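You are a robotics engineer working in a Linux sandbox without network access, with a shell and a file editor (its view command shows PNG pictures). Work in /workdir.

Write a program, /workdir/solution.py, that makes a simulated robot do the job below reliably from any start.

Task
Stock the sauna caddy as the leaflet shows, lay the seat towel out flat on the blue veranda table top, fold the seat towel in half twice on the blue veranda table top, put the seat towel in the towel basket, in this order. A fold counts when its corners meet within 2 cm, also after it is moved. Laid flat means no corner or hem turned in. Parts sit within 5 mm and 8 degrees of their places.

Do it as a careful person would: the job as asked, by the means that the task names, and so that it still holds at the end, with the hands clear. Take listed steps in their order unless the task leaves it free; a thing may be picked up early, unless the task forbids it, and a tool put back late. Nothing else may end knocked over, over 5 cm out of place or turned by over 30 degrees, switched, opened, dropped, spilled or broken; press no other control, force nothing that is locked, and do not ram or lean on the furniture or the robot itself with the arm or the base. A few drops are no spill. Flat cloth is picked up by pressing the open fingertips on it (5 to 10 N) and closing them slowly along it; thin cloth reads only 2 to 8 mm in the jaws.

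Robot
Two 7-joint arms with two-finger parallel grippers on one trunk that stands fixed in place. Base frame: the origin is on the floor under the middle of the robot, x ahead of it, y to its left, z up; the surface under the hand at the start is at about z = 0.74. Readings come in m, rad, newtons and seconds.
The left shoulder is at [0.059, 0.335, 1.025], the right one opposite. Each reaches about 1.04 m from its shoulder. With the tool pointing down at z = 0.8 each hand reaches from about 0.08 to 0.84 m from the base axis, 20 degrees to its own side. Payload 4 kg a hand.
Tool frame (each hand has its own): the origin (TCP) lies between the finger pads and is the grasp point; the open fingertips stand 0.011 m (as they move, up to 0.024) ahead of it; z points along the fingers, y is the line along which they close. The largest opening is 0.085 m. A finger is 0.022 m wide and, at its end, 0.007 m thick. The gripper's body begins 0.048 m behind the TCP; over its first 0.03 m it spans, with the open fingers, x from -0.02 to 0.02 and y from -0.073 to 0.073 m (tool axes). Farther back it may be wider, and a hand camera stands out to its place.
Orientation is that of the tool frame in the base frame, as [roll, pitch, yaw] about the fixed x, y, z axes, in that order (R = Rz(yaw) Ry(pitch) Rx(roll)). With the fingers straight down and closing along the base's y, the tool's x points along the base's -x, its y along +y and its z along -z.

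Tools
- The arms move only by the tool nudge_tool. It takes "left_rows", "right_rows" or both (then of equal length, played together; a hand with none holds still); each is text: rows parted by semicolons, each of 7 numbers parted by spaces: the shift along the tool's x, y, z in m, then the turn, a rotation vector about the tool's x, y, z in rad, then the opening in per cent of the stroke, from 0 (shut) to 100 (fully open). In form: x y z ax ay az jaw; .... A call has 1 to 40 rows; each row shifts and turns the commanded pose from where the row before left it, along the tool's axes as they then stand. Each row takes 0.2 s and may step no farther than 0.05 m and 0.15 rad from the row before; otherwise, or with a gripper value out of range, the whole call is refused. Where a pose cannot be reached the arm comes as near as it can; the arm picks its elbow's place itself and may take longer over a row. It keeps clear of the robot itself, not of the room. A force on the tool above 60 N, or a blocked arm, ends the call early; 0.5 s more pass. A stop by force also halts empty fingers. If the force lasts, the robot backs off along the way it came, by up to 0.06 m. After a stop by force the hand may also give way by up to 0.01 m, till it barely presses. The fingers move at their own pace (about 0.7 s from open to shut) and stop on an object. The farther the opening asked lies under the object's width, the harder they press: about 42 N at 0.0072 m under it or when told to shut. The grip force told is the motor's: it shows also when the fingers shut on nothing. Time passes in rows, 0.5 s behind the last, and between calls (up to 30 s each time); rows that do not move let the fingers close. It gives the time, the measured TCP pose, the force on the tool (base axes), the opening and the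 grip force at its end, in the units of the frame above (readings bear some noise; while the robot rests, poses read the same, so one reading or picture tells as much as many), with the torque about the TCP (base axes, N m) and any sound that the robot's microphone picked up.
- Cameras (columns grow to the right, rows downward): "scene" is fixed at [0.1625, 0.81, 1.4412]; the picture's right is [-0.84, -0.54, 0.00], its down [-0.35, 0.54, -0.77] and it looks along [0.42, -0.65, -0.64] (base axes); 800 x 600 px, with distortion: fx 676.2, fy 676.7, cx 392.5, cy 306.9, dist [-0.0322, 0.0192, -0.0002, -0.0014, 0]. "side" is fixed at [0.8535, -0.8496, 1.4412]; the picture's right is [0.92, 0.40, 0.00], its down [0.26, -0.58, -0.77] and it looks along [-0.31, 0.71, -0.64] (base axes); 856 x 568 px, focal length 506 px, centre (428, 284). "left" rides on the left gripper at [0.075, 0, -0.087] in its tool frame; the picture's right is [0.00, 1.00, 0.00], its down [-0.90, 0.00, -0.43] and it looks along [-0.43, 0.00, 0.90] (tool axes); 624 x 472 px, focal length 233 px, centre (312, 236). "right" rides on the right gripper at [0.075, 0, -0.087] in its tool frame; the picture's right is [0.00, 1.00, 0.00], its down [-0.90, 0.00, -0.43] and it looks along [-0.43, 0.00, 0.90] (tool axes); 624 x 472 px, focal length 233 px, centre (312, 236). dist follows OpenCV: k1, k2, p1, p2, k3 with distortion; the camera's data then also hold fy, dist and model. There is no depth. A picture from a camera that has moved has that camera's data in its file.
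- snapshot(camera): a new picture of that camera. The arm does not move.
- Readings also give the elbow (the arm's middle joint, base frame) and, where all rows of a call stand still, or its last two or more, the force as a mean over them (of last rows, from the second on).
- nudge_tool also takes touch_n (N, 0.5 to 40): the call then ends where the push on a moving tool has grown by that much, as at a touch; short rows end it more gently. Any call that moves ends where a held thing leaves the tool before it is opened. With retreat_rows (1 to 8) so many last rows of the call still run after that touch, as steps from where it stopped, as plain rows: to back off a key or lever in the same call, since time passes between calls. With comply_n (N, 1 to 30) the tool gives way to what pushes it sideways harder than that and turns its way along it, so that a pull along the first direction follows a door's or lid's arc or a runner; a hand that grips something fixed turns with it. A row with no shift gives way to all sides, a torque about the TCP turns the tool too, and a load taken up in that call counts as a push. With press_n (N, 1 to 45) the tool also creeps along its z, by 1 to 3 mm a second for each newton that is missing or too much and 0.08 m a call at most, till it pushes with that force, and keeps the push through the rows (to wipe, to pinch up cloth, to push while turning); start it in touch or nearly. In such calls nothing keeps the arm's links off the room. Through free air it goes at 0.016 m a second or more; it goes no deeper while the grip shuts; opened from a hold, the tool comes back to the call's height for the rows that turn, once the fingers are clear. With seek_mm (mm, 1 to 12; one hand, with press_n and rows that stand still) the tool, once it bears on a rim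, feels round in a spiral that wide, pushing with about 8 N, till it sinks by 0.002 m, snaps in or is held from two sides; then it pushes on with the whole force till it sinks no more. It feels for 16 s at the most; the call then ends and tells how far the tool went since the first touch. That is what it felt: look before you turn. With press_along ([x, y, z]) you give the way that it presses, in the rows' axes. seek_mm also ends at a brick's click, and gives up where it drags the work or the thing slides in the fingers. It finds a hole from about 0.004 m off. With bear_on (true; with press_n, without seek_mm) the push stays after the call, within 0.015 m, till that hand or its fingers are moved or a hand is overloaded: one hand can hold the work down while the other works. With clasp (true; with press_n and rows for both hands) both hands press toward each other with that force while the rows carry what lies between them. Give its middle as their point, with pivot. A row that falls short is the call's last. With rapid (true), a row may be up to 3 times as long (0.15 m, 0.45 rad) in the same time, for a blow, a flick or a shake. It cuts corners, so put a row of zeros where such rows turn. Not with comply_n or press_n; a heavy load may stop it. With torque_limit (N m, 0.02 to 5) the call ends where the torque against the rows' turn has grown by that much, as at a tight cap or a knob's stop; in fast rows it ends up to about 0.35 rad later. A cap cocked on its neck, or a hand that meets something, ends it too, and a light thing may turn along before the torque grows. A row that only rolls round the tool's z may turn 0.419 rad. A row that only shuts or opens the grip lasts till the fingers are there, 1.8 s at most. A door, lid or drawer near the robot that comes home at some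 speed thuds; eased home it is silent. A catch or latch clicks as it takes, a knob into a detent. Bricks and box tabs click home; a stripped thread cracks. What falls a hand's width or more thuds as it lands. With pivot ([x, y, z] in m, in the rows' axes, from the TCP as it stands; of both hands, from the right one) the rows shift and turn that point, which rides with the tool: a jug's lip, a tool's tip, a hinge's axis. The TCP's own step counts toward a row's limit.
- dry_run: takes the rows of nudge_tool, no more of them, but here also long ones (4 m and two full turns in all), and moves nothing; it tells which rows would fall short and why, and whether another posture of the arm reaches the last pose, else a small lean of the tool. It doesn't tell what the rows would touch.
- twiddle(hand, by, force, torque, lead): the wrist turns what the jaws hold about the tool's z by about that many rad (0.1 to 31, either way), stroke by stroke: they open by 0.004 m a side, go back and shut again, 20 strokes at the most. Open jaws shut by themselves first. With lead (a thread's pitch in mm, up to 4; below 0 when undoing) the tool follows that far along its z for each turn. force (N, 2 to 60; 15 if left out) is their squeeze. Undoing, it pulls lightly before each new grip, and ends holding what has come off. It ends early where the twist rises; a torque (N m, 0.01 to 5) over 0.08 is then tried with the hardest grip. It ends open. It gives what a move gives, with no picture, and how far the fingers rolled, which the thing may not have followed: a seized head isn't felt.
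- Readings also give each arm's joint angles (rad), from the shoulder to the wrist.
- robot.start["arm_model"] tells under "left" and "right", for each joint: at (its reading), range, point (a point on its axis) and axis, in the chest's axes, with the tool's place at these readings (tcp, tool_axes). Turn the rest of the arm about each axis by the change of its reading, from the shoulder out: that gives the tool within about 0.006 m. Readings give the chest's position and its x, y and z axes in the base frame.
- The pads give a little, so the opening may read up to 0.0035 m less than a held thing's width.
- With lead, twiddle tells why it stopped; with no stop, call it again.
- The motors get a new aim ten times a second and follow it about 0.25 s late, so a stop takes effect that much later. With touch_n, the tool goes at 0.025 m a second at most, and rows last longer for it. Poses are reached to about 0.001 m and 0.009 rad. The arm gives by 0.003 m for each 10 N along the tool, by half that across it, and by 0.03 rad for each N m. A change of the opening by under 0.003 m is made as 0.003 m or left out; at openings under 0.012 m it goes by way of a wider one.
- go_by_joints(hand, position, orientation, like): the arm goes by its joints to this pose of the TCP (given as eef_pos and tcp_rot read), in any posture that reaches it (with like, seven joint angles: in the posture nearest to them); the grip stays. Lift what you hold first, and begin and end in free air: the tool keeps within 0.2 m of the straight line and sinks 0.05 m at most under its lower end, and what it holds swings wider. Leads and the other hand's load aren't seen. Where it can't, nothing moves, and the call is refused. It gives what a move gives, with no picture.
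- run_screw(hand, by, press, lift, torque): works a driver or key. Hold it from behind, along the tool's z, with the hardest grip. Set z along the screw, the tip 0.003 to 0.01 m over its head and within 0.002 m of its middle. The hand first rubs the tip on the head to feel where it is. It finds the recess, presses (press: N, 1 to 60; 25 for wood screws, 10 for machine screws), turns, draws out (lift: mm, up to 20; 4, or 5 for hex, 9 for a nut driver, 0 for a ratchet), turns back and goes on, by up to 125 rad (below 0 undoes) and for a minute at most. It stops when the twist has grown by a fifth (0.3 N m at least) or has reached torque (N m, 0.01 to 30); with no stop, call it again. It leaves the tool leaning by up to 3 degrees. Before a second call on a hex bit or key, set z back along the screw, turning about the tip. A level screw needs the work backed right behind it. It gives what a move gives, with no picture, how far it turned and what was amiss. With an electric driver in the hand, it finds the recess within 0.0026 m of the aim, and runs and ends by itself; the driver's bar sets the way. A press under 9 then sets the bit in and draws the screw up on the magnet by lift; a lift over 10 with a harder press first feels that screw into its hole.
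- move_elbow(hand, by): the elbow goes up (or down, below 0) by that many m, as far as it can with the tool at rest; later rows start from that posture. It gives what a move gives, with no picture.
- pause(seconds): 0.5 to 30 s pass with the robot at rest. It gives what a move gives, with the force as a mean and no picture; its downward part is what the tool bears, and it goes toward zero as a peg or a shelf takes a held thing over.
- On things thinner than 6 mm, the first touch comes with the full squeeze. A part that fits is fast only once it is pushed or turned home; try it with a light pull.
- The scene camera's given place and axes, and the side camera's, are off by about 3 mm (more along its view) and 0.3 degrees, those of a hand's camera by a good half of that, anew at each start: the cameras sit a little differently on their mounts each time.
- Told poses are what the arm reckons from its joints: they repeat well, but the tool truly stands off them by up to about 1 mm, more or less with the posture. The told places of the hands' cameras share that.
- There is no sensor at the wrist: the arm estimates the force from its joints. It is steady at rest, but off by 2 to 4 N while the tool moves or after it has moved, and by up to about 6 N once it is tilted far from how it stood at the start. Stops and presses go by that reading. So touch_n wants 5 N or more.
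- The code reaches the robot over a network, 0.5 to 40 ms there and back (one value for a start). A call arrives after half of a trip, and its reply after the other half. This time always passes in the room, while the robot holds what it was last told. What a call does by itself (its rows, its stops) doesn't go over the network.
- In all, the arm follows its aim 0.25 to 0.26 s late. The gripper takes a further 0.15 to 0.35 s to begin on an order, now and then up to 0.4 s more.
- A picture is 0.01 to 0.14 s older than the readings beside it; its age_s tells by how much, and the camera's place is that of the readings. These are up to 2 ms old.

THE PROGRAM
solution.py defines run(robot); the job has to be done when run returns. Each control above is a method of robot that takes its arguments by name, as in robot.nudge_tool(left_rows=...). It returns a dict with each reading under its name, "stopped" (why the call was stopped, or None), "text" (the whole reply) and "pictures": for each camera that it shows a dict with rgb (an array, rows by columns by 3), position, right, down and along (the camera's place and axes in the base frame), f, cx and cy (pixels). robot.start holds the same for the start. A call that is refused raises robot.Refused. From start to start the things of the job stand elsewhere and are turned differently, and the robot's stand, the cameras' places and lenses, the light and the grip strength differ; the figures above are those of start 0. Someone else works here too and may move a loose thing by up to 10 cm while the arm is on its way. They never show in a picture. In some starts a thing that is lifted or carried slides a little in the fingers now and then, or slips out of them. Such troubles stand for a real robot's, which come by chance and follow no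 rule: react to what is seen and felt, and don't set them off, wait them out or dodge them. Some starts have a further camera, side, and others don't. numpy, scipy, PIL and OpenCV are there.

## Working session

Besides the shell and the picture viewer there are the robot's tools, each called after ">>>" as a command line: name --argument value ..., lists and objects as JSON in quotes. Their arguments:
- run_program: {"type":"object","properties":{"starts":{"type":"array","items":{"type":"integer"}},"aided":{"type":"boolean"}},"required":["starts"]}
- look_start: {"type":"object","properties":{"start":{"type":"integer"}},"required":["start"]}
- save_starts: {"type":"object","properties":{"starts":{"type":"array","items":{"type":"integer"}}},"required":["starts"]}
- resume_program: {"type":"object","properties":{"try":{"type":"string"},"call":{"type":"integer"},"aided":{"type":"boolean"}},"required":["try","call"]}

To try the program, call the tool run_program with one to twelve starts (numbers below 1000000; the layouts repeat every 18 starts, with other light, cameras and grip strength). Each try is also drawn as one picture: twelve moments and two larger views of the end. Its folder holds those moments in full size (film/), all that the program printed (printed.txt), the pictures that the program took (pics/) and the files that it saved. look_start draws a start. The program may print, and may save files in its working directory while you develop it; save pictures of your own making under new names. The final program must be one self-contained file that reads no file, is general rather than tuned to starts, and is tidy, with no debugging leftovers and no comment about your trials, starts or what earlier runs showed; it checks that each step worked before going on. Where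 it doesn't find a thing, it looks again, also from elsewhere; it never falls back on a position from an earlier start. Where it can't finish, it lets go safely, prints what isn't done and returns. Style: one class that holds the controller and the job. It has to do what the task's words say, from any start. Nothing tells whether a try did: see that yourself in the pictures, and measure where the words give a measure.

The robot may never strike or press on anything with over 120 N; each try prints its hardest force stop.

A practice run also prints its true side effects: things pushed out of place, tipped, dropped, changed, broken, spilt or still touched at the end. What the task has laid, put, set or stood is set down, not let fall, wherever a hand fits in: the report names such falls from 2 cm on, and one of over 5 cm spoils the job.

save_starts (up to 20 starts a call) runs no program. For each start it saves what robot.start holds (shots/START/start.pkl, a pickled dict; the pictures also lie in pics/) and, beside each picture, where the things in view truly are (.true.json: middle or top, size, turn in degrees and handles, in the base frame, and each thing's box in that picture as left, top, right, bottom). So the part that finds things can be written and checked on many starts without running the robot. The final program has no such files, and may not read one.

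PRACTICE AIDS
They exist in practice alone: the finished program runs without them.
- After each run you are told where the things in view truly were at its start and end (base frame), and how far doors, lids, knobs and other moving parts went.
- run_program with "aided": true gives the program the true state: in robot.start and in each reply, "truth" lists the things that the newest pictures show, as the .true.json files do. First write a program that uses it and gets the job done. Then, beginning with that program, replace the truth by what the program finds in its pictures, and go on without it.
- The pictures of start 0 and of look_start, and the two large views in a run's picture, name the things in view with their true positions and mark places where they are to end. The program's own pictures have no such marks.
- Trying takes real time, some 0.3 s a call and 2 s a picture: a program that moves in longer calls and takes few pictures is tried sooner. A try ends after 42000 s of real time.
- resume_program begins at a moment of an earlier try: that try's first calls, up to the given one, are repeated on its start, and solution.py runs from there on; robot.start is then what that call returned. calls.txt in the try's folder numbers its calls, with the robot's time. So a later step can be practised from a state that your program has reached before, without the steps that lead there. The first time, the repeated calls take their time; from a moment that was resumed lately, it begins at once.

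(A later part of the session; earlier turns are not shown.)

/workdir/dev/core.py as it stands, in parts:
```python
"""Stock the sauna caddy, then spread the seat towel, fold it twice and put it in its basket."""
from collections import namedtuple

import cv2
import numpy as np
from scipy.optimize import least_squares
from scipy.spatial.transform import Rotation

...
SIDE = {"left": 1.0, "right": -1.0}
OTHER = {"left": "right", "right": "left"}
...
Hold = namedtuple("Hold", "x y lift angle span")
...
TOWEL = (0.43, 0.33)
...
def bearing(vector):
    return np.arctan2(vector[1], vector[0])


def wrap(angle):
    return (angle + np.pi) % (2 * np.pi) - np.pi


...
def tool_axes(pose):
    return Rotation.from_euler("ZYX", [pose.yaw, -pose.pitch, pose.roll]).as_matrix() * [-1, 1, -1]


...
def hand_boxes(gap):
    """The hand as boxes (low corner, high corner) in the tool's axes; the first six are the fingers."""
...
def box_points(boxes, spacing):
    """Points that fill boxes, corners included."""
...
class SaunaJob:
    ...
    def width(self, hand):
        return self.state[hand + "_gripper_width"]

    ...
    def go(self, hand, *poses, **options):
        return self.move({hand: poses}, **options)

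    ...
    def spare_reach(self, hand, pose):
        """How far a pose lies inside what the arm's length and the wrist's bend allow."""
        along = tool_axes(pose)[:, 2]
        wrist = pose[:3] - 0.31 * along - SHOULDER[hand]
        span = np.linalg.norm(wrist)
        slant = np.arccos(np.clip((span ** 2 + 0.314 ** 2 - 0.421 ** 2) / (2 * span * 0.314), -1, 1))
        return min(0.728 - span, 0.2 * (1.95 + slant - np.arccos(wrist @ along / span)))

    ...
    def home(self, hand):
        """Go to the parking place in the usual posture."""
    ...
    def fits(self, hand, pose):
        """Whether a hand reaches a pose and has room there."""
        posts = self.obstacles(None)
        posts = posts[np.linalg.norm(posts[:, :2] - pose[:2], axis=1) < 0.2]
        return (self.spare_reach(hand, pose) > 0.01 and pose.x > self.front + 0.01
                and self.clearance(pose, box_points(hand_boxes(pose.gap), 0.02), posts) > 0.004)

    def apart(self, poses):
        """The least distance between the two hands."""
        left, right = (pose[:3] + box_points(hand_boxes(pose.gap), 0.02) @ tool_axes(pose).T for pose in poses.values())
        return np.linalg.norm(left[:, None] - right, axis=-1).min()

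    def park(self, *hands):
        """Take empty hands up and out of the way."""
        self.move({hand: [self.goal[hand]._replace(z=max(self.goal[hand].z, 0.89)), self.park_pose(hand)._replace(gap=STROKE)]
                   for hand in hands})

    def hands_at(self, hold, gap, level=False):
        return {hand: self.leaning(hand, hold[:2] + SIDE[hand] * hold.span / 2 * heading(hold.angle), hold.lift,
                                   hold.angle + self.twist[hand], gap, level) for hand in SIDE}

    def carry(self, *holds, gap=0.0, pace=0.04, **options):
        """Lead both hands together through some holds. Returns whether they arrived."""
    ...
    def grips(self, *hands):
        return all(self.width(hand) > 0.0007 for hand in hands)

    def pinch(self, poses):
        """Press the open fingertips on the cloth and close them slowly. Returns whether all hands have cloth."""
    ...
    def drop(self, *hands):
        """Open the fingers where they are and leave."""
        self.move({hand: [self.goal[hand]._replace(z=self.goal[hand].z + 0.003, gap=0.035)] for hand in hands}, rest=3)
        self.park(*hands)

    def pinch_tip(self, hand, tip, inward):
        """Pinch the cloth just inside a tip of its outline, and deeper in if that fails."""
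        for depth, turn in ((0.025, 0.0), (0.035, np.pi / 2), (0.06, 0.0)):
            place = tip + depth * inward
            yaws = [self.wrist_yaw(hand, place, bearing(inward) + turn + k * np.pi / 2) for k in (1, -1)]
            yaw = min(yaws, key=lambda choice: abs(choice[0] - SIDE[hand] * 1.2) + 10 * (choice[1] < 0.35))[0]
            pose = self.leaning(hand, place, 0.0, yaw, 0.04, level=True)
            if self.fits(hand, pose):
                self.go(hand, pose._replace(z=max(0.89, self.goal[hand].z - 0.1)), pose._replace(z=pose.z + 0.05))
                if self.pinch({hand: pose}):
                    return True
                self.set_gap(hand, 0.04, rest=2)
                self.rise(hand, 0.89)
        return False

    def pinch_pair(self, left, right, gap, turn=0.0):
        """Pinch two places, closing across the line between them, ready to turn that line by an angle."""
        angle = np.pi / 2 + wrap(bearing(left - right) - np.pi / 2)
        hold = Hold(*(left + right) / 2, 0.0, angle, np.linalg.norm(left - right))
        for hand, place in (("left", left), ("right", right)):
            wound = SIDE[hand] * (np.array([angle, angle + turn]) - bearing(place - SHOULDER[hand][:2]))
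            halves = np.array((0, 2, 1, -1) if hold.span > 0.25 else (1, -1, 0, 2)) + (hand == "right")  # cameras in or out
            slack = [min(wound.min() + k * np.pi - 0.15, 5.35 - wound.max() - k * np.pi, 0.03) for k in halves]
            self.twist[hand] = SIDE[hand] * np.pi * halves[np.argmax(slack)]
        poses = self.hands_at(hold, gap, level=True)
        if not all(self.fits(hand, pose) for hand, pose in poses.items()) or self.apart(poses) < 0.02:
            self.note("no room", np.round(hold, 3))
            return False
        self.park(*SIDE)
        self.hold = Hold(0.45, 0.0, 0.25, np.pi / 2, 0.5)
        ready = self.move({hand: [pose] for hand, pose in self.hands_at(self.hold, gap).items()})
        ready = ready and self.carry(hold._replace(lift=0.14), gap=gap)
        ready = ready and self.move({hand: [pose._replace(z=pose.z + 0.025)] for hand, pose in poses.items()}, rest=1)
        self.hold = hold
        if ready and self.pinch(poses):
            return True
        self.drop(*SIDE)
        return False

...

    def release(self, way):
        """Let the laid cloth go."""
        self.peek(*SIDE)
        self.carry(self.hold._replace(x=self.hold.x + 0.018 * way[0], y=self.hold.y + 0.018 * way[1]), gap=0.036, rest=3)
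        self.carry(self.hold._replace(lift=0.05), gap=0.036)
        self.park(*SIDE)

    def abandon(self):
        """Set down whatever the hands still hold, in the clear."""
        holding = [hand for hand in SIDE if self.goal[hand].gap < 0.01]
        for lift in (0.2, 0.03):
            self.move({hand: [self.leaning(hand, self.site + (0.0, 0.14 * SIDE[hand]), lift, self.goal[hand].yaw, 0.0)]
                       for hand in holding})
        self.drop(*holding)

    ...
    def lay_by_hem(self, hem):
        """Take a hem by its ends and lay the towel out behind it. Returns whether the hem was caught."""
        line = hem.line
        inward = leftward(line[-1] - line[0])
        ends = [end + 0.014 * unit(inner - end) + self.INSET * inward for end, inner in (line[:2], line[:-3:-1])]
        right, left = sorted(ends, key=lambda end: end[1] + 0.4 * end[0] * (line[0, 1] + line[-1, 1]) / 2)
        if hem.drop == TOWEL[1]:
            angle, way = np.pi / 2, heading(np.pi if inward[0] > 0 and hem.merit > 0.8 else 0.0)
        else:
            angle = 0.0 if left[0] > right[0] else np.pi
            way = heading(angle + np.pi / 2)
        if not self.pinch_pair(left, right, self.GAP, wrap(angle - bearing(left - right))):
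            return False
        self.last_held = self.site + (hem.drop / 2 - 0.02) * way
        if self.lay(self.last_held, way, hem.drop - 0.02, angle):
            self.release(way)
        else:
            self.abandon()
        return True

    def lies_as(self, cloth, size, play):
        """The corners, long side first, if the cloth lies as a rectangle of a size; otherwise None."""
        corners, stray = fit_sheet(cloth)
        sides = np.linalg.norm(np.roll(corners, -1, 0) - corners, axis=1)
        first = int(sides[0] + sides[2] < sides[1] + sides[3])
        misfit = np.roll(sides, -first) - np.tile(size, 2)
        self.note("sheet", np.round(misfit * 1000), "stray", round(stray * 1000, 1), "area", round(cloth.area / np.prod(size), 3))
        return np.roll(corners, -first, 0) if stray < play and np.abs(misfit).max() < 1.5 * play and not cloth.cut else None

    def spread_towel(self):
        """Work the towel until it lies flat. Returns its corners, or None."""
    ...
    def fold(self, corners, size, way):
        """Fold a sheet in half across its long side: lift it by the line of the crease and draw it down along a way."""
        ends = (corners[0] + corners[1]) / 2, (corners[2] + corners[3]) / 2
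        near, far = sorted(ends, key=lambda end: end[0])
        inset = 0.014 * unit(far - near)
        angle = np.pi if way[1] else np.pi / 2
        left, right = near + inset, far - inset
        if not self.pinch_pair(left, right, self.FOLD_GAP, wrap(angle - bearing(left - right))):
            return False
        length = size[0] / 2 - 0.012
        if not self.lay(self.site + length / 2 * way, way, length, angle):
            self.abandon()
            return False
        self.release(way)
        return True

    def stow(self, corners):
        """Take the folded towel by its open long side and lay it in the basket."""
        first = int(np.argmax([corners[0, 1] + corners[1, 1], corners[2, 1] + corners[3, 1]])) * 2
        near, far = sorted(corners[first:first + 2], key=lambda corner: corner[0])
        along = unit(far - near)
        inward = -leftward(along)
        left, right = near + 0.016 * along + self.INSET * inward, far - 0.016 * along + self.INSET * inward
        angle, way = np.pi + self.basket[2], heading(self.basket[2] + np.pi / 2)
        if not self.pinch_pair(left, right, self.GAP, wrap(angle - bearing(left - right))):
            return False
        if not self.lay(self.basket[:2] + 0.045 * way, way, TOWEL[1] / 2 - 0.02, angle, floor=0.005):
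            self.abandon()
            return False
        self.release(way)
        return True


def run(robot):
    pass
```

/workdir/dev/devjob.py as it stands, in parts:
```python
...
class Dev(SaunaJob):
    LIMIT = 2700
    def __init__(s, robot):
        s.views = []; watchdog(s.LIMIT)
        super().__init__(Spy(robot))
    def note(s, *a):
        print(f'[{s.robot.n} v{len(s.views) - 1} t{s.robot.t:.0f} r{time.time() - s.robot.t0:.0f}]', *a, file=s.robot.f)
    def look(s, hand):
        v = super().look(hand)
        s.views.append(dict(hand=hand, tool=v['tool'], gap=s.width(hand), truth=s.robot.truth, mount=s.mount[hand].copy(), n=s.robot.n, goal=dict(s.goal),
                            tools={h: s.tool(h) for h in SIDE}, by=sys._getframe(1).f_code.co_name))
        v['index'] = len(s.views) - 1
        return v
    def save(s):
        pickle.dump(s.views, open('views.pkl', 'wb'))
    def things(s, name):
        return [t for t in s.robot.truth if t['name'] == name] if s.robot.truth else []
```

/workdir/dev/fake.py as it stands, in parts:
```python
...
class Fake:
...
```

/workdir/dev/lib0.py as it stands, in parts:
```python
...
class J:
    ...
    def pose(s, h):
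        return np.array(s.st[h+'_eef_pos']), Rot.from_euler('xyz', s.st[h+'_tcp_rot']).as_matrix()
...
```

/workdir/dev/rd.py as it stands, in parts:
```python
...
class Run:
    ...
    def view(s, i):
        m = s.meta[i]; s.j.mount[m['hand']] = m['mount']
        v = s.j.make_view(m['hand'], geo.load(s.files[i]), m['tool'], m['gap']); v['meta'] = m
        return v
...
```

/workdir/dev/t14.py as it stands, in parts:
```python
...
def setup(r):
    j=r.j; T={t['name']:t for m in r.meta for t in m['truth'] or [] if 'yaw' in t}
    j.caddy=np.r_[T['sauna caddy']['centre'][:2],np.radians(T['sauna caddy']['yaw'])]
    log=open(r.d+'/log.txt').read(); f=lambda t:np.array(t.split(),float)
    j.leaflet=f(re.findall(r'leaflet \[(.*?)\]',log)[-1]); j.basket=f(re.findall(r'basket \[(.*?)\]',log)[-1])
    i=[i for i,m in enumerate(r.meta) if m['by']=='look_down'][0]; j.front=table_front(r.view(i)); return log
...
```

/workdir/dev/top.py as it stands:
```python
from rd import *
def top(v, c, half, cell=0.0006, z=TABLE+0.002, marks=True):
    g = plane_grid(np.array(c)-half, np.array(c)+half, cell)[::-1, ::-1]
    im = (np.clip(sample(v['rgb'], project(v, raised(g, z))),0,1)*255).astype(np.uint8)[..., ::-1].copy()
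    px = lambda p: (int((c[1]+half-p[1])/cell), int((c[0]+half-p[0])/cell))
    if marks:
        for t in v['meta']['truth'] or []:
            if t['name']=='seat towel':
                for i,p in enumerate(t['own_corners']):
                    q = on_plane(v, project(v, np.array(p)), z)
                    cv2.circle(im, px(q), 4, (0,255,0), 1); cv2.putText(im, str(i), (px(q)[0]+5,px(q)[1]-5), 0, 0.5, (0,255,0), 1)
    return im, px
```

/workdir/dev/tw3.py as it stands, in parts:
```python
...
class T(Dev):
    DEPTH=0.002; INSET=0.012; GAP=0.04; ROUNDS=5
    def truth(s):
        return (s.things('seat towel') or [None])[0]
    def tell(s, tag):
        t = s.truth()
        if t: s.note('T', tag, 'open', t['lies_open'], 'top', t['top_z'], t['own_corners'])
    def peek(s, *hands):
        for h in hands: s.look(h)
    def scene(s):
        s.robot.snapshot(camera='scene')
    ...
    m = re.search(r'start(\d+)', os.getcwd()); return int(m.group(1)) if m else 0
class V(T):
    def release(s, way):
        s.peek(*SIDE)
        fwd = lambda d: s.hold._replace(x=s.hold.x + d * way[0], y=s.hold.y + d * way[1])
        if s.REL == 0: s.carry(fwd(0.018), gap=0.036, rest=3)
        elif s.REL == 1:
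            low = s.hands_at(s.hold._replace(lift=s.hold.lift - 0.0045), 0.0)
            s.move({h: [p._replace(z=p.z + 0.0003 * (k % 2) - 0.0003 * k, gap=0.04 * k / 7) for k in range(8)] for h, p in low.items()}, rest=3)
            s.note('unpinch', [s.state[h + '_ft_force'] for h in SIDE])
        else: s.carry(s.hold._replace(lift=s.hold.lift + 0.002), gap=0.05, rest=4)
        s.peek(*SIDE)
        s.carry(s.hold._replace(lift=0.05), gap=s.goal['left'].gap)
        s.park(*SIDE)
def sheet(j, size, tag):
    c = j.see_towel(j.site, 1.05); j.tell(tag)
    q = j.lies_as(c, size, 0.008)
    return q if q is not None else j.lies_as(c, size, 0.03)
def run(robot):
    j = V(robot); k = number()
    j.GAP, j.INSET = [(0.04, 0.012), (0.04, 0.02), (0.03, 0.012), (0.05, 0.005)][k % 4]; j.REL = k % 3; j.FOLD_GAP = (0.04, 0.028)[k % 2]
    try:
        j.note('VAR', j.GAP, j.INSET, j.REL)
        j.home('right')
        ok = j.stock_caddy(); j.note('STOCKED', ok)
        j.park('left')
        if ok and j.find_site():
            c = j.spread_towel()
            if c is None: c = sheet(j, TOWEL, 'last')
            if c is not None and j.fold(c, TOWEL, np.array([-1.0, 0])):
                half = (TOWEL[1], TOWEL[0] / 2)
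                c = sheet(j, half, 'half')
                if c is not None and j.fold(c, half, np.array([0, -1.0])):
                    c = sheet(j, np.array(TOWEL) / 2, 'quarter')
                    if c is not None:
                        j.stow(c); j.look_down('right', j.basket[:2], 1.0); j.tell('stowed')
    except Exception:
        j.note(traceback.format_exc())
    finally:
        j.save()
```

```bash
cd /workdir/dev; grep -h " T \(round\|half\|last\)" ../runs/011_start0/log.txt | cut -c1-260; cat > t15.py <<'EOF'
"""fake run of the towel stage on recorded cloth maps"""
from t14 import *
from fake import Fake
import itertools, traceback
r=Run('011_start0'); log=setup(r); I=re.findall(r'v(\d+) .* T (\w+)',log)
cl={}
for s in (0,1,2,3,7):
    q=Run(f'011_start{s}'); lg=setup(q)
    for i,tag in re.findall(r'v(\d+) .* T (\w+)',lg):
        if int(i)<len(q.meta): cl.setdefault(s,[]).append((tag,q.j.map_towel(q.view(int(i)))))
    cl[s]=(q,lg,cl[s])
class F(SaunaJob):
    DEPTH=0.002; INSET=0.012; GAP=0.04; ROUNDS=6; FOLD_GAP=0.04
    def note(s,*a):
        if a[0] in('no room','span','hung'): print('  ',*a)
    def tell(s,t): pass
    def peek(s,*a): pass
    def scene(s): pass
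    def see_towel(s,place,z=1.13): return next(s.rounds)
    def map_towel(s,v): return next(s.kites)
    def move(s,paths,**kw):
        ok=super().move(paths,**kw)
        for h in paths:
            for p in paths[h]:
                if s.spare_reach(h,p)<0.005: print('   reach',h,np.round(p,3),sys._getframe(2).f_code.co_name); break
        if len(paths)==2:
            a=min(s.apart({'left':l,'right':r}) for l,r in zip(paths['left'],paths['right']))
            if a<0.02: print('   apart',round(a,3),sys._getframe(2).f_code.co_name)
        return ok
for s,(q,lg,L) in cl.items():
    print('start',s)
    j=F(Fake()); j.caddy,j.leaflet,j.basket,j.front=q.j.caddy,q.j.leaflet,q.j.basket,q.j.front
    j.site=np.array(re.findall(r'site \[(.*?)\]',lg)[-1].split(),float)
    j.rounds=itertools.cycle([c for t,c in L if t=='round']); j.kites=itertools.cycle([c for t,c in L if t=='kite'])
    try:
        j.home('left'); j.home('right'); j.spread_towel()
        c=j.site+SQUARE[[1,2,3,0]]*TOWEL[::-1]
        print(j.fold(c,TOWEL,np.array([-1.0,0])))
        half=(TOWEL[1],TOWEL[0]/2); c=j.site+SQUARE[[1,2,3,0]]*half[::-1]
        print(j.fold(c,half,np.array([0,-1.0])))
        c=j.site+SQUARE*np.array(TOWEL)/2
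        print(j.stow(c))
    except Exception: traceback.print_exc()
EOF
cd /tmp && timeout 550 python /workdir/dev/t15.py 2>&1 | tail -80
```

```text
[148 v42 t216 r224] T round open 0.27 top 0.802 [[0.556, -0.01, 0.741], [0.611, -0.158, 0.741], [0.492, -0.231, 0.742], [0.447, -0.064, 0.756]]
[171 v47 t278 r443] T round open 0.5 top 0.793 [[0.428, 0.223, 0.742], [0.607, 0.015, 0.741], [0.476, -0.203, 0.741], [0.564, 0.101, 0.741]]
[192 v54 t324 r561] T round open 0.93 top 0.759 [[0.774, -0.178, 0.741], [0.702, 0.172, 0.754], [0.45, 0.249, 0.756], [0.445, -0.175, 0.745]]
[213 v61 t370 r661] T round open 0.97 top 0.761 [[0.739, -0.236, 0.741], [0.724, 0.187, 0.741], [0.404, 0.188, 0.753], [0.417, -0.234, 0.761]]
[234 v68 t416 r757] T round open 0.97 top 0.755 [[0.728, -0.219, 0.741], [0.724, 0.202, 0.741], [0.412, 0.213, 0.755], [0.399, -0.2, 0.752]]
[255 v75 t465 r847] T last open 0.97 top 0.754 [[0.704, -0.216, 0.741], [0.729, 0.21, 0.741], [0.417, 0.24, 0.749], [0.379, -0.179, 0.752]]
[276 v82 t512 r955] T half open 0.5 top 0.755 [[0.642, -0.179, 0.744], [0.652, -0.166, 0.741], [0.657, 0.158, 0.752], [0.654, 0.154, 0.741]]
start 0
   span 0.5299882206364613
   apart 0.017 lay
   hung True [0.002, 0.002]
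   apart 0.004 lay
   hung True [0.002, 0.002]
   hung True [0.002, 0.002]
True
   hung True [0.002, 0.002]
True
   hung True [0.002, 0.002]
   reach left [ 0.494 -0.348  0.89  -0.006  0.189 -0.284  0.036] release
True
start 1
   span 0.5300238455793629
   span 0.5300182659764634
   apart 0.017 lay
   hung True [0.002, 0.002]
   apart 0.02 lay
   hung True [0.002, 0.002]
   span 0.5300121247484512
   hung True [0.002, 0.002]
True
   hung True [0.002, 0.002]
True
   hung True [0.002, 0.002]
   reach left [ 0.516 -0.368  0.89   0.022  0.231 -0.354  0.036] release
True
start 2
   apart 0.001 open_heap
   span 0.5299975448823
   hung True [0.002, 0.002]
   hung True [0.002, 0.002]
   hung True [0.002, 0.002]
   apart 0.012 lay
   hung True [0.002, 0.002]
   apart 0.011 lay
   span 0.5299725766498334
   hung True [0.002, 0.002]
True
   hung True [0.002, 0.002]
True
   hung True [0.002, 0.002]
True
start 3
   no room [ 0.539 -0.011  0.     0.797  0.294]
   reach right [ 0.632  0.098  1.02  -1.558 -0.02   0.     0.04 ] pinch_tip
   span 0.5299993837324914
   no room [ 0.539 -0.01   0.     0.805  0.296]
   span 0.5299917938484154
   hung True [0.002, 0.002]
   apart 0.019 lay
   span 0.5299746228810734
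   span 0.5299820552630793
   hung True [0.002, 0.002]
True
   hung True [0.002, 0.002]
True
   hung True [0.002, 0.002]
True
start 7
   span 0.5299964365225625
   span 0.5300066066112743
   span 0.5299867777813622
   hung True [0.002, 0.002]
   hung True [0.002, 0.002]
   hung True [0.002, 0.002]
True
   hung True [0.002, 0.002]
True
   hung True [0.002, 0.002]
   reach left [ 0.408 -0.323  0.89   0.054  0.051 -0.109  0.036] release
True
```

```bash
cd /workdir/dev; sed -i "s/if a<0.02: print('   apart',round(a,3),sys._getframe(2).f_code.co_name)/if a<0.03:\n                k=int(np.argmin([s.apart({'left':l,'right':r}) for l,r in zip(paths['left'],paths['right'])])); print('   apart',round(a,3),sys._getframe(2).f_code.co_name,np.round(paths['left'][k][:6],2),np.round(paths['right'][k][:6],2))/" t15.py; cd /tmp && timeout 550 python /workdir/dev/t15.py 2>&1 | grep -E "apart|start"
```

```text
start 0
   apart 0.017 lay [ 0.67 -0.23  1.21  3.14 -0.68  0.53] [ 0.46 -0.24  1.2  -3.14 -0.   -0.  ]
   apart 0.004 lay [ 0.67 -0.17  1.13  3.14 -0.49  0.37] [ 0.46 -0.18  1.12 -3.14 -0.   -0.  ]
start 1
   apart 0.017 lay [ 0.38  0.18  1.2   3.14 -0.    0.  ] [ 0.6   0.17  1.21 -3.14 -0.46 -0.4 ]
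   apart 0.02 lay [ 0.38  0.18  1.19  3.14 -0.    0.  ] [ 0.6   0.17  1.19 -3.14 -0.45 -0.38]
start 2
   apart 0.001 open_heap [ 0.47  0.24  0.92  2.51 -0.   -0.  ] [ 0.4   0.13  0.85 -1.21 -0.    0.  ]
   apart 0.029 stretch [ 0.46  0.16  0.99  2.83 -0.    0.  ] [ 0.42  0.02  0.99 -0.88 -0.    0.  ]
   apart 0.012 lay [ 0.55 -0.21  1.21  3.14 -0.43  0.44] [ 0.34 -0.22  1.2  -3.14 -0.   -0.  ]
   apart 0.011 lay [ 0.55 -0.22  1.19  3.14 -0.39  0.41] [ 0.34 -0.22  1.19 -3.14 -0.   -0.  ]
start 3
   apart 0.019 lay [ 0.42  0.25  1.07  3.14 -0.    0.  ] [ 0.65  0.24  1.08 -3.14 -0.47 -0.42]
   apart 0.028 stow [ 0.45  0.2   0.79  0.    0.   -0.  ] [ 0.62  0.2   0.79 -3.14 -0.3  -0.  ]
   apart 0.028 pinch_pair [ 0.45  0.2   0.75  0.    0.   -0.  ] [ 0.62  0.2   0.76 -3.14 -0.3  -0.  ]
start 7
```

```bash
cd /workdir/dev; python - <<'EOF'
import re
s=open('core.py').read()
a=s.index('    def apart(self, poses):'); b=s.index('    def park(self, *hands):')
s=s[:a]+'''    def apart(self, *poses):
        """The least distance between the hands in two poses."""
        one, other = (pose[:3] + box_points(hand_boxes(pose.gap), 0.025) @ tool_axes(pose).T for pose in poses)
        return cdist(one, other).min()

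'''+s[b:]
s=s.replace("from scipy.spatial.transform import Rotation","from scipy.spatial.distance import cdist\nfrom scipy.spatial.transform import Rotation")
s=s.replace("from collections import namedtuple\n","from collections import namedtuple\nfrom itertools import product\n")
s=s.replace("            if self.fits(hand, pose):\n                self.go(hand, pose._replace(z=max(0.89","            if self.fits(hand, pose) and self.apart(pose, self.goal[OTHER[hand]]) > 0.03:\n                self.go(hand, pose._replace(z=max(0.89")
a=s.index('    def pinch_pair(self'); b=s.index('    def release(self, way):')
s=s[:a]+'''    def choose_twist(self, holds, gap):
        """Turn each hand's camera inward or outward, as suits the wrists and keeps the hands apart. Returns how far."""
        choices = []
        for halves in product(range(-1, 4), repeat=2):
            self.twist = {hand: SIDE[hand] * np.pi * count for hand, count in zip(SIDE, halves)}
            poses = [self.hands_at(hold, gap) for hold in holds]
            strain = max(abs(pose[hand].yaw - hold.angle - self.twist[hand]) for hold, pose in zip(holds, poses) for hand in SIDE)
            if strain < 0.5:
                apart = min(self.apart(*pose.values()) for pose in poses)
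                choices.append((min(apart, 0.05) - 0.05 * strain - 0.0005 * sum(halves), apart, self.twist))
        _, apart, self.twist = max(choices, key=lambda choice: choice[0], default=(0, 0, self.twist))
        return apart

    def pinch_pair(self, hold, gap):
        """Pinch the cloth at both places of a hold, closing across the line between them."""
        poses = self.hands_at(hold, gap, level=True)
        if not all(self.fits(hand, pose) for hand, pose in poses.items()) or self.apart(*poses.values()) < 0.015:
            self.note("no room", np.round(hold, 3))
            return False
        self.park(*SIDE)
        self.hold = Hold(0.45, 0.0, 0.25, np.pi / 2, 0.5)
        ready = self.move({hand: [pose] for hand, pose in self.hands_at(self.hold, gap).items()})
        ready = ready and self.carry(hold._replace(lift=0.14), gap=gap)
        ready = ready and self.move({hand: [pose._replace(z=pose.z + 0.025)] for hand, pose in poses.items()}, rest=1)
        self.hold = hold
        if ready and self.pinch(poses):
            return True
        self.drop(*SIDE)
        return False

    def lay(self, left, right, gap, end, way, length, angle, floor=0.0):
        """Pinch two places, lift till a length of cloth hangs free, and draw it down along a way to an end.

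        The hands come to the end at an angle, over a floor above the table. Returns whether they caught the cloth.
        """
        hold = Hold(*(left + right) / 2, 0.0, np.pi / 2 + wrap(bearing(left - right) - np.pi / 2), np.linalg.norm(left - right))
        high = Hold(*(end - (length + 0.025) * way), length + (0.07 if floor else 0.03), angle, hold.span)
        over = Hold(*(2 * np.array(hold[:2]) + high[:2]) / 3, high.lift, hold.angle, hold.span)
        low = Hold(*end, floor + 0.004, angle, hold.span)
        if self.choose_twist((hold, over, high, low), gap) < 0.015:
            self.note("no twist", np.round(hold, 3))
            return False
        if not self.pinch_pair(hold, gap):
            return False
        hung = self.carry(hold._replace(lift=0.04), over, high, rest=5) and self.grips(*SIDE)
        self.note("hung", hung, [self.width(hand) for hand in SIDE])
        self.scene()
        if hung and self.carry(high._replace(lift=floor + length + 0.018),
                               Hold(*(end - 0.02 * way), floor + 0.022, angle, hold.span), low, pace=0.025):
            self.release(way)
        else:
            self.abandon()
        return True

'''+s[b:]
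a=s.index('        if not self.pinch_pair(left, right, self.GAP, wrap(angle - bearing(left - right))):\n            return False\n        self.last_held'); b=s.index('    def lies_as(')
s=s[:a]+'''        self.last_held = self.site + (hem.drop / 2 - 0.02) * way
        return self.lay(left, right, self.GAP, self.last_held, way, hem.drop - 0.02, angle)

'''+s[b:]
a=s.index('        if not self.pinch_pair(left, right, self.FOLD_GAP'); b=s.index('    def stow(')
s=s[:a]+'''        length = size[0] / 2 - 0.012
        return self.lay(left, right, self.FOLD_GAP, self.site + length / 2 * way, way, length, angle)

'''+s[b:]
a=s.index('        if not self.pinch_pair(left, right, self.GAP, wrap'); b=s.index('\n\ndef run(robot)')
s=s[:a]+'''        return self.lay(left, right, self.GAP, self.basket[:2] + 0.045 * way, way, TOWEL[1] / 2 - 0.02, angle, floor=0.005)
'''+s[b:]
open('core.py','w').write(s)
t=open('t15.py').read()
t=t.replace("s.apart({'left':l,'right':r})","s.apart(l,r)").replace("('no room','span','hung')","('no room','no twist')")
open('t15.py','w').write(t)
EOF
cd /tmp && time timeout 550 python /workdir/dev/t15.py 2>&1 | tail -50
```

```text
start 0
   apart 0.017 lay [ 0.67 -0.23  1.21  3.14 -0.68  0.53] [ 0.46 -0.24  1.2  -3.14 -0.   -0.  ]
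   apart 0.005 lay [ 0.67 -0.2   1.16  3.14 -0.56  0.44] [ 0.46 -0.21  1.16 -3.14 -0.   -0.  ]
True
True
   reach left [ 0.494 -0.348  0.89  -0.006  0.189 -0.284  0.036] release
True
start 1
True
True
   reach left [ 0.516 -0.368  0.89   0.022  0.231 -0.354  0.036] release
True
start 2
True
True
True
start 3
   no room [ 0.539 -0.011  0.     0.797  0.294]
   reach right [ 0.632  0.098  1.02  -1.558 -0.02   0.     0.04 ] pinch_tip
   no room [ 0.539 -0.01   0.     0.805  0.296]
   apart 0.02 lay [ 0.42  0.27  1.09  3.14 -0.    0.  ] [ 0.65  0.26  1.09 -3.14 -0.5  -0.45]
True
True
   apart 0.027 lay [ 0.45  0.2   0.79  0.    0.   -0.  ] [ 0.62  0.2   0.79 -3.14 -0.3  -0.  ]
   apart 0.027 pinch_pair [ 0.45  0.2   0.75  0.    0.   -0.  ] [ 0.62  0.2   0.76 -3.14 -0.3  -0.  ]
True
start 7
True
True
   reach left [ 0.408 -0.323  0.89   0.054  0.051 -0.109  0.036] release
True
real	0m18.156s
user	0m17.548s
sys	0m0.768s
```

```bash
cd /workdir/dev; python - <<'EOF'
s=open('core.py').read()
s=s.replace("gap) < 0.015:\n            self.note(\"no twist\"","gap) < 0.02:\n            self.note(\"no twist\"")
s=s.replace("self.carry(self.hold._replace(lift=0.05), gap=0.036)","self.carry(self.hold._replace(lift=0.15), gap=0.036)")
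open('core.py','w').write(s)
t=open('tw3.py').read()
a=t.index('class V(T):'); b=t.index('def sheet(')
t=t[:a]+'''class V(T):
    def release(s, way):
        s.peek(*SIDE)
        fwd = lambda d, **k: s.hold._replace(x=s.hold.x + d * way[0], y=s.hold.y + d * way[1], **k)
        if s.REL == 0: s.carry(fwd(0.018), gap=0.036, rest=3)
        else:
            s.carry(s.hold, gap=0.016, rest=2)
            s.carry(fwd(0.035, lift=s.hold.lift - 0.001), gap=0.016, pace=0.01, rest=1)
        s.carry(s.hold._replace(lift=0.15), gap=s.goal['left'].gap)
        s.park(*SIDE)
'''+t[b:]
t=t.replace("j.GAP, j.INSET = [(0.04, 0.012), (0.04, 0.02), (0.03, 0.012), (0.05, 0.005)][k % 4]; j.REL = k % 3; j.FOLD_GAP = (0.04, 0.028)[k % 2]","j.REL = int(k % 3 == 2); j.FOLD_GAP = (0.04, 0.03)[k % 2]")
t=t.replace("ROUNDS=5","ROUNDS=6").replace("j.note('VAR', j.GAP, j.INSET, j.REL)","j.note('VAR', j.FOLD_GAP, j.REL)")
open('tw3.py','w').write(t)
EOF
sed -i 's/LIMIT = 2700/LIMIT = 3300/' devjob.py; cat ../solution.py
```

```text
import sys; sys.path.insert(0, '/workdir/dev')
from tw3 import run
```

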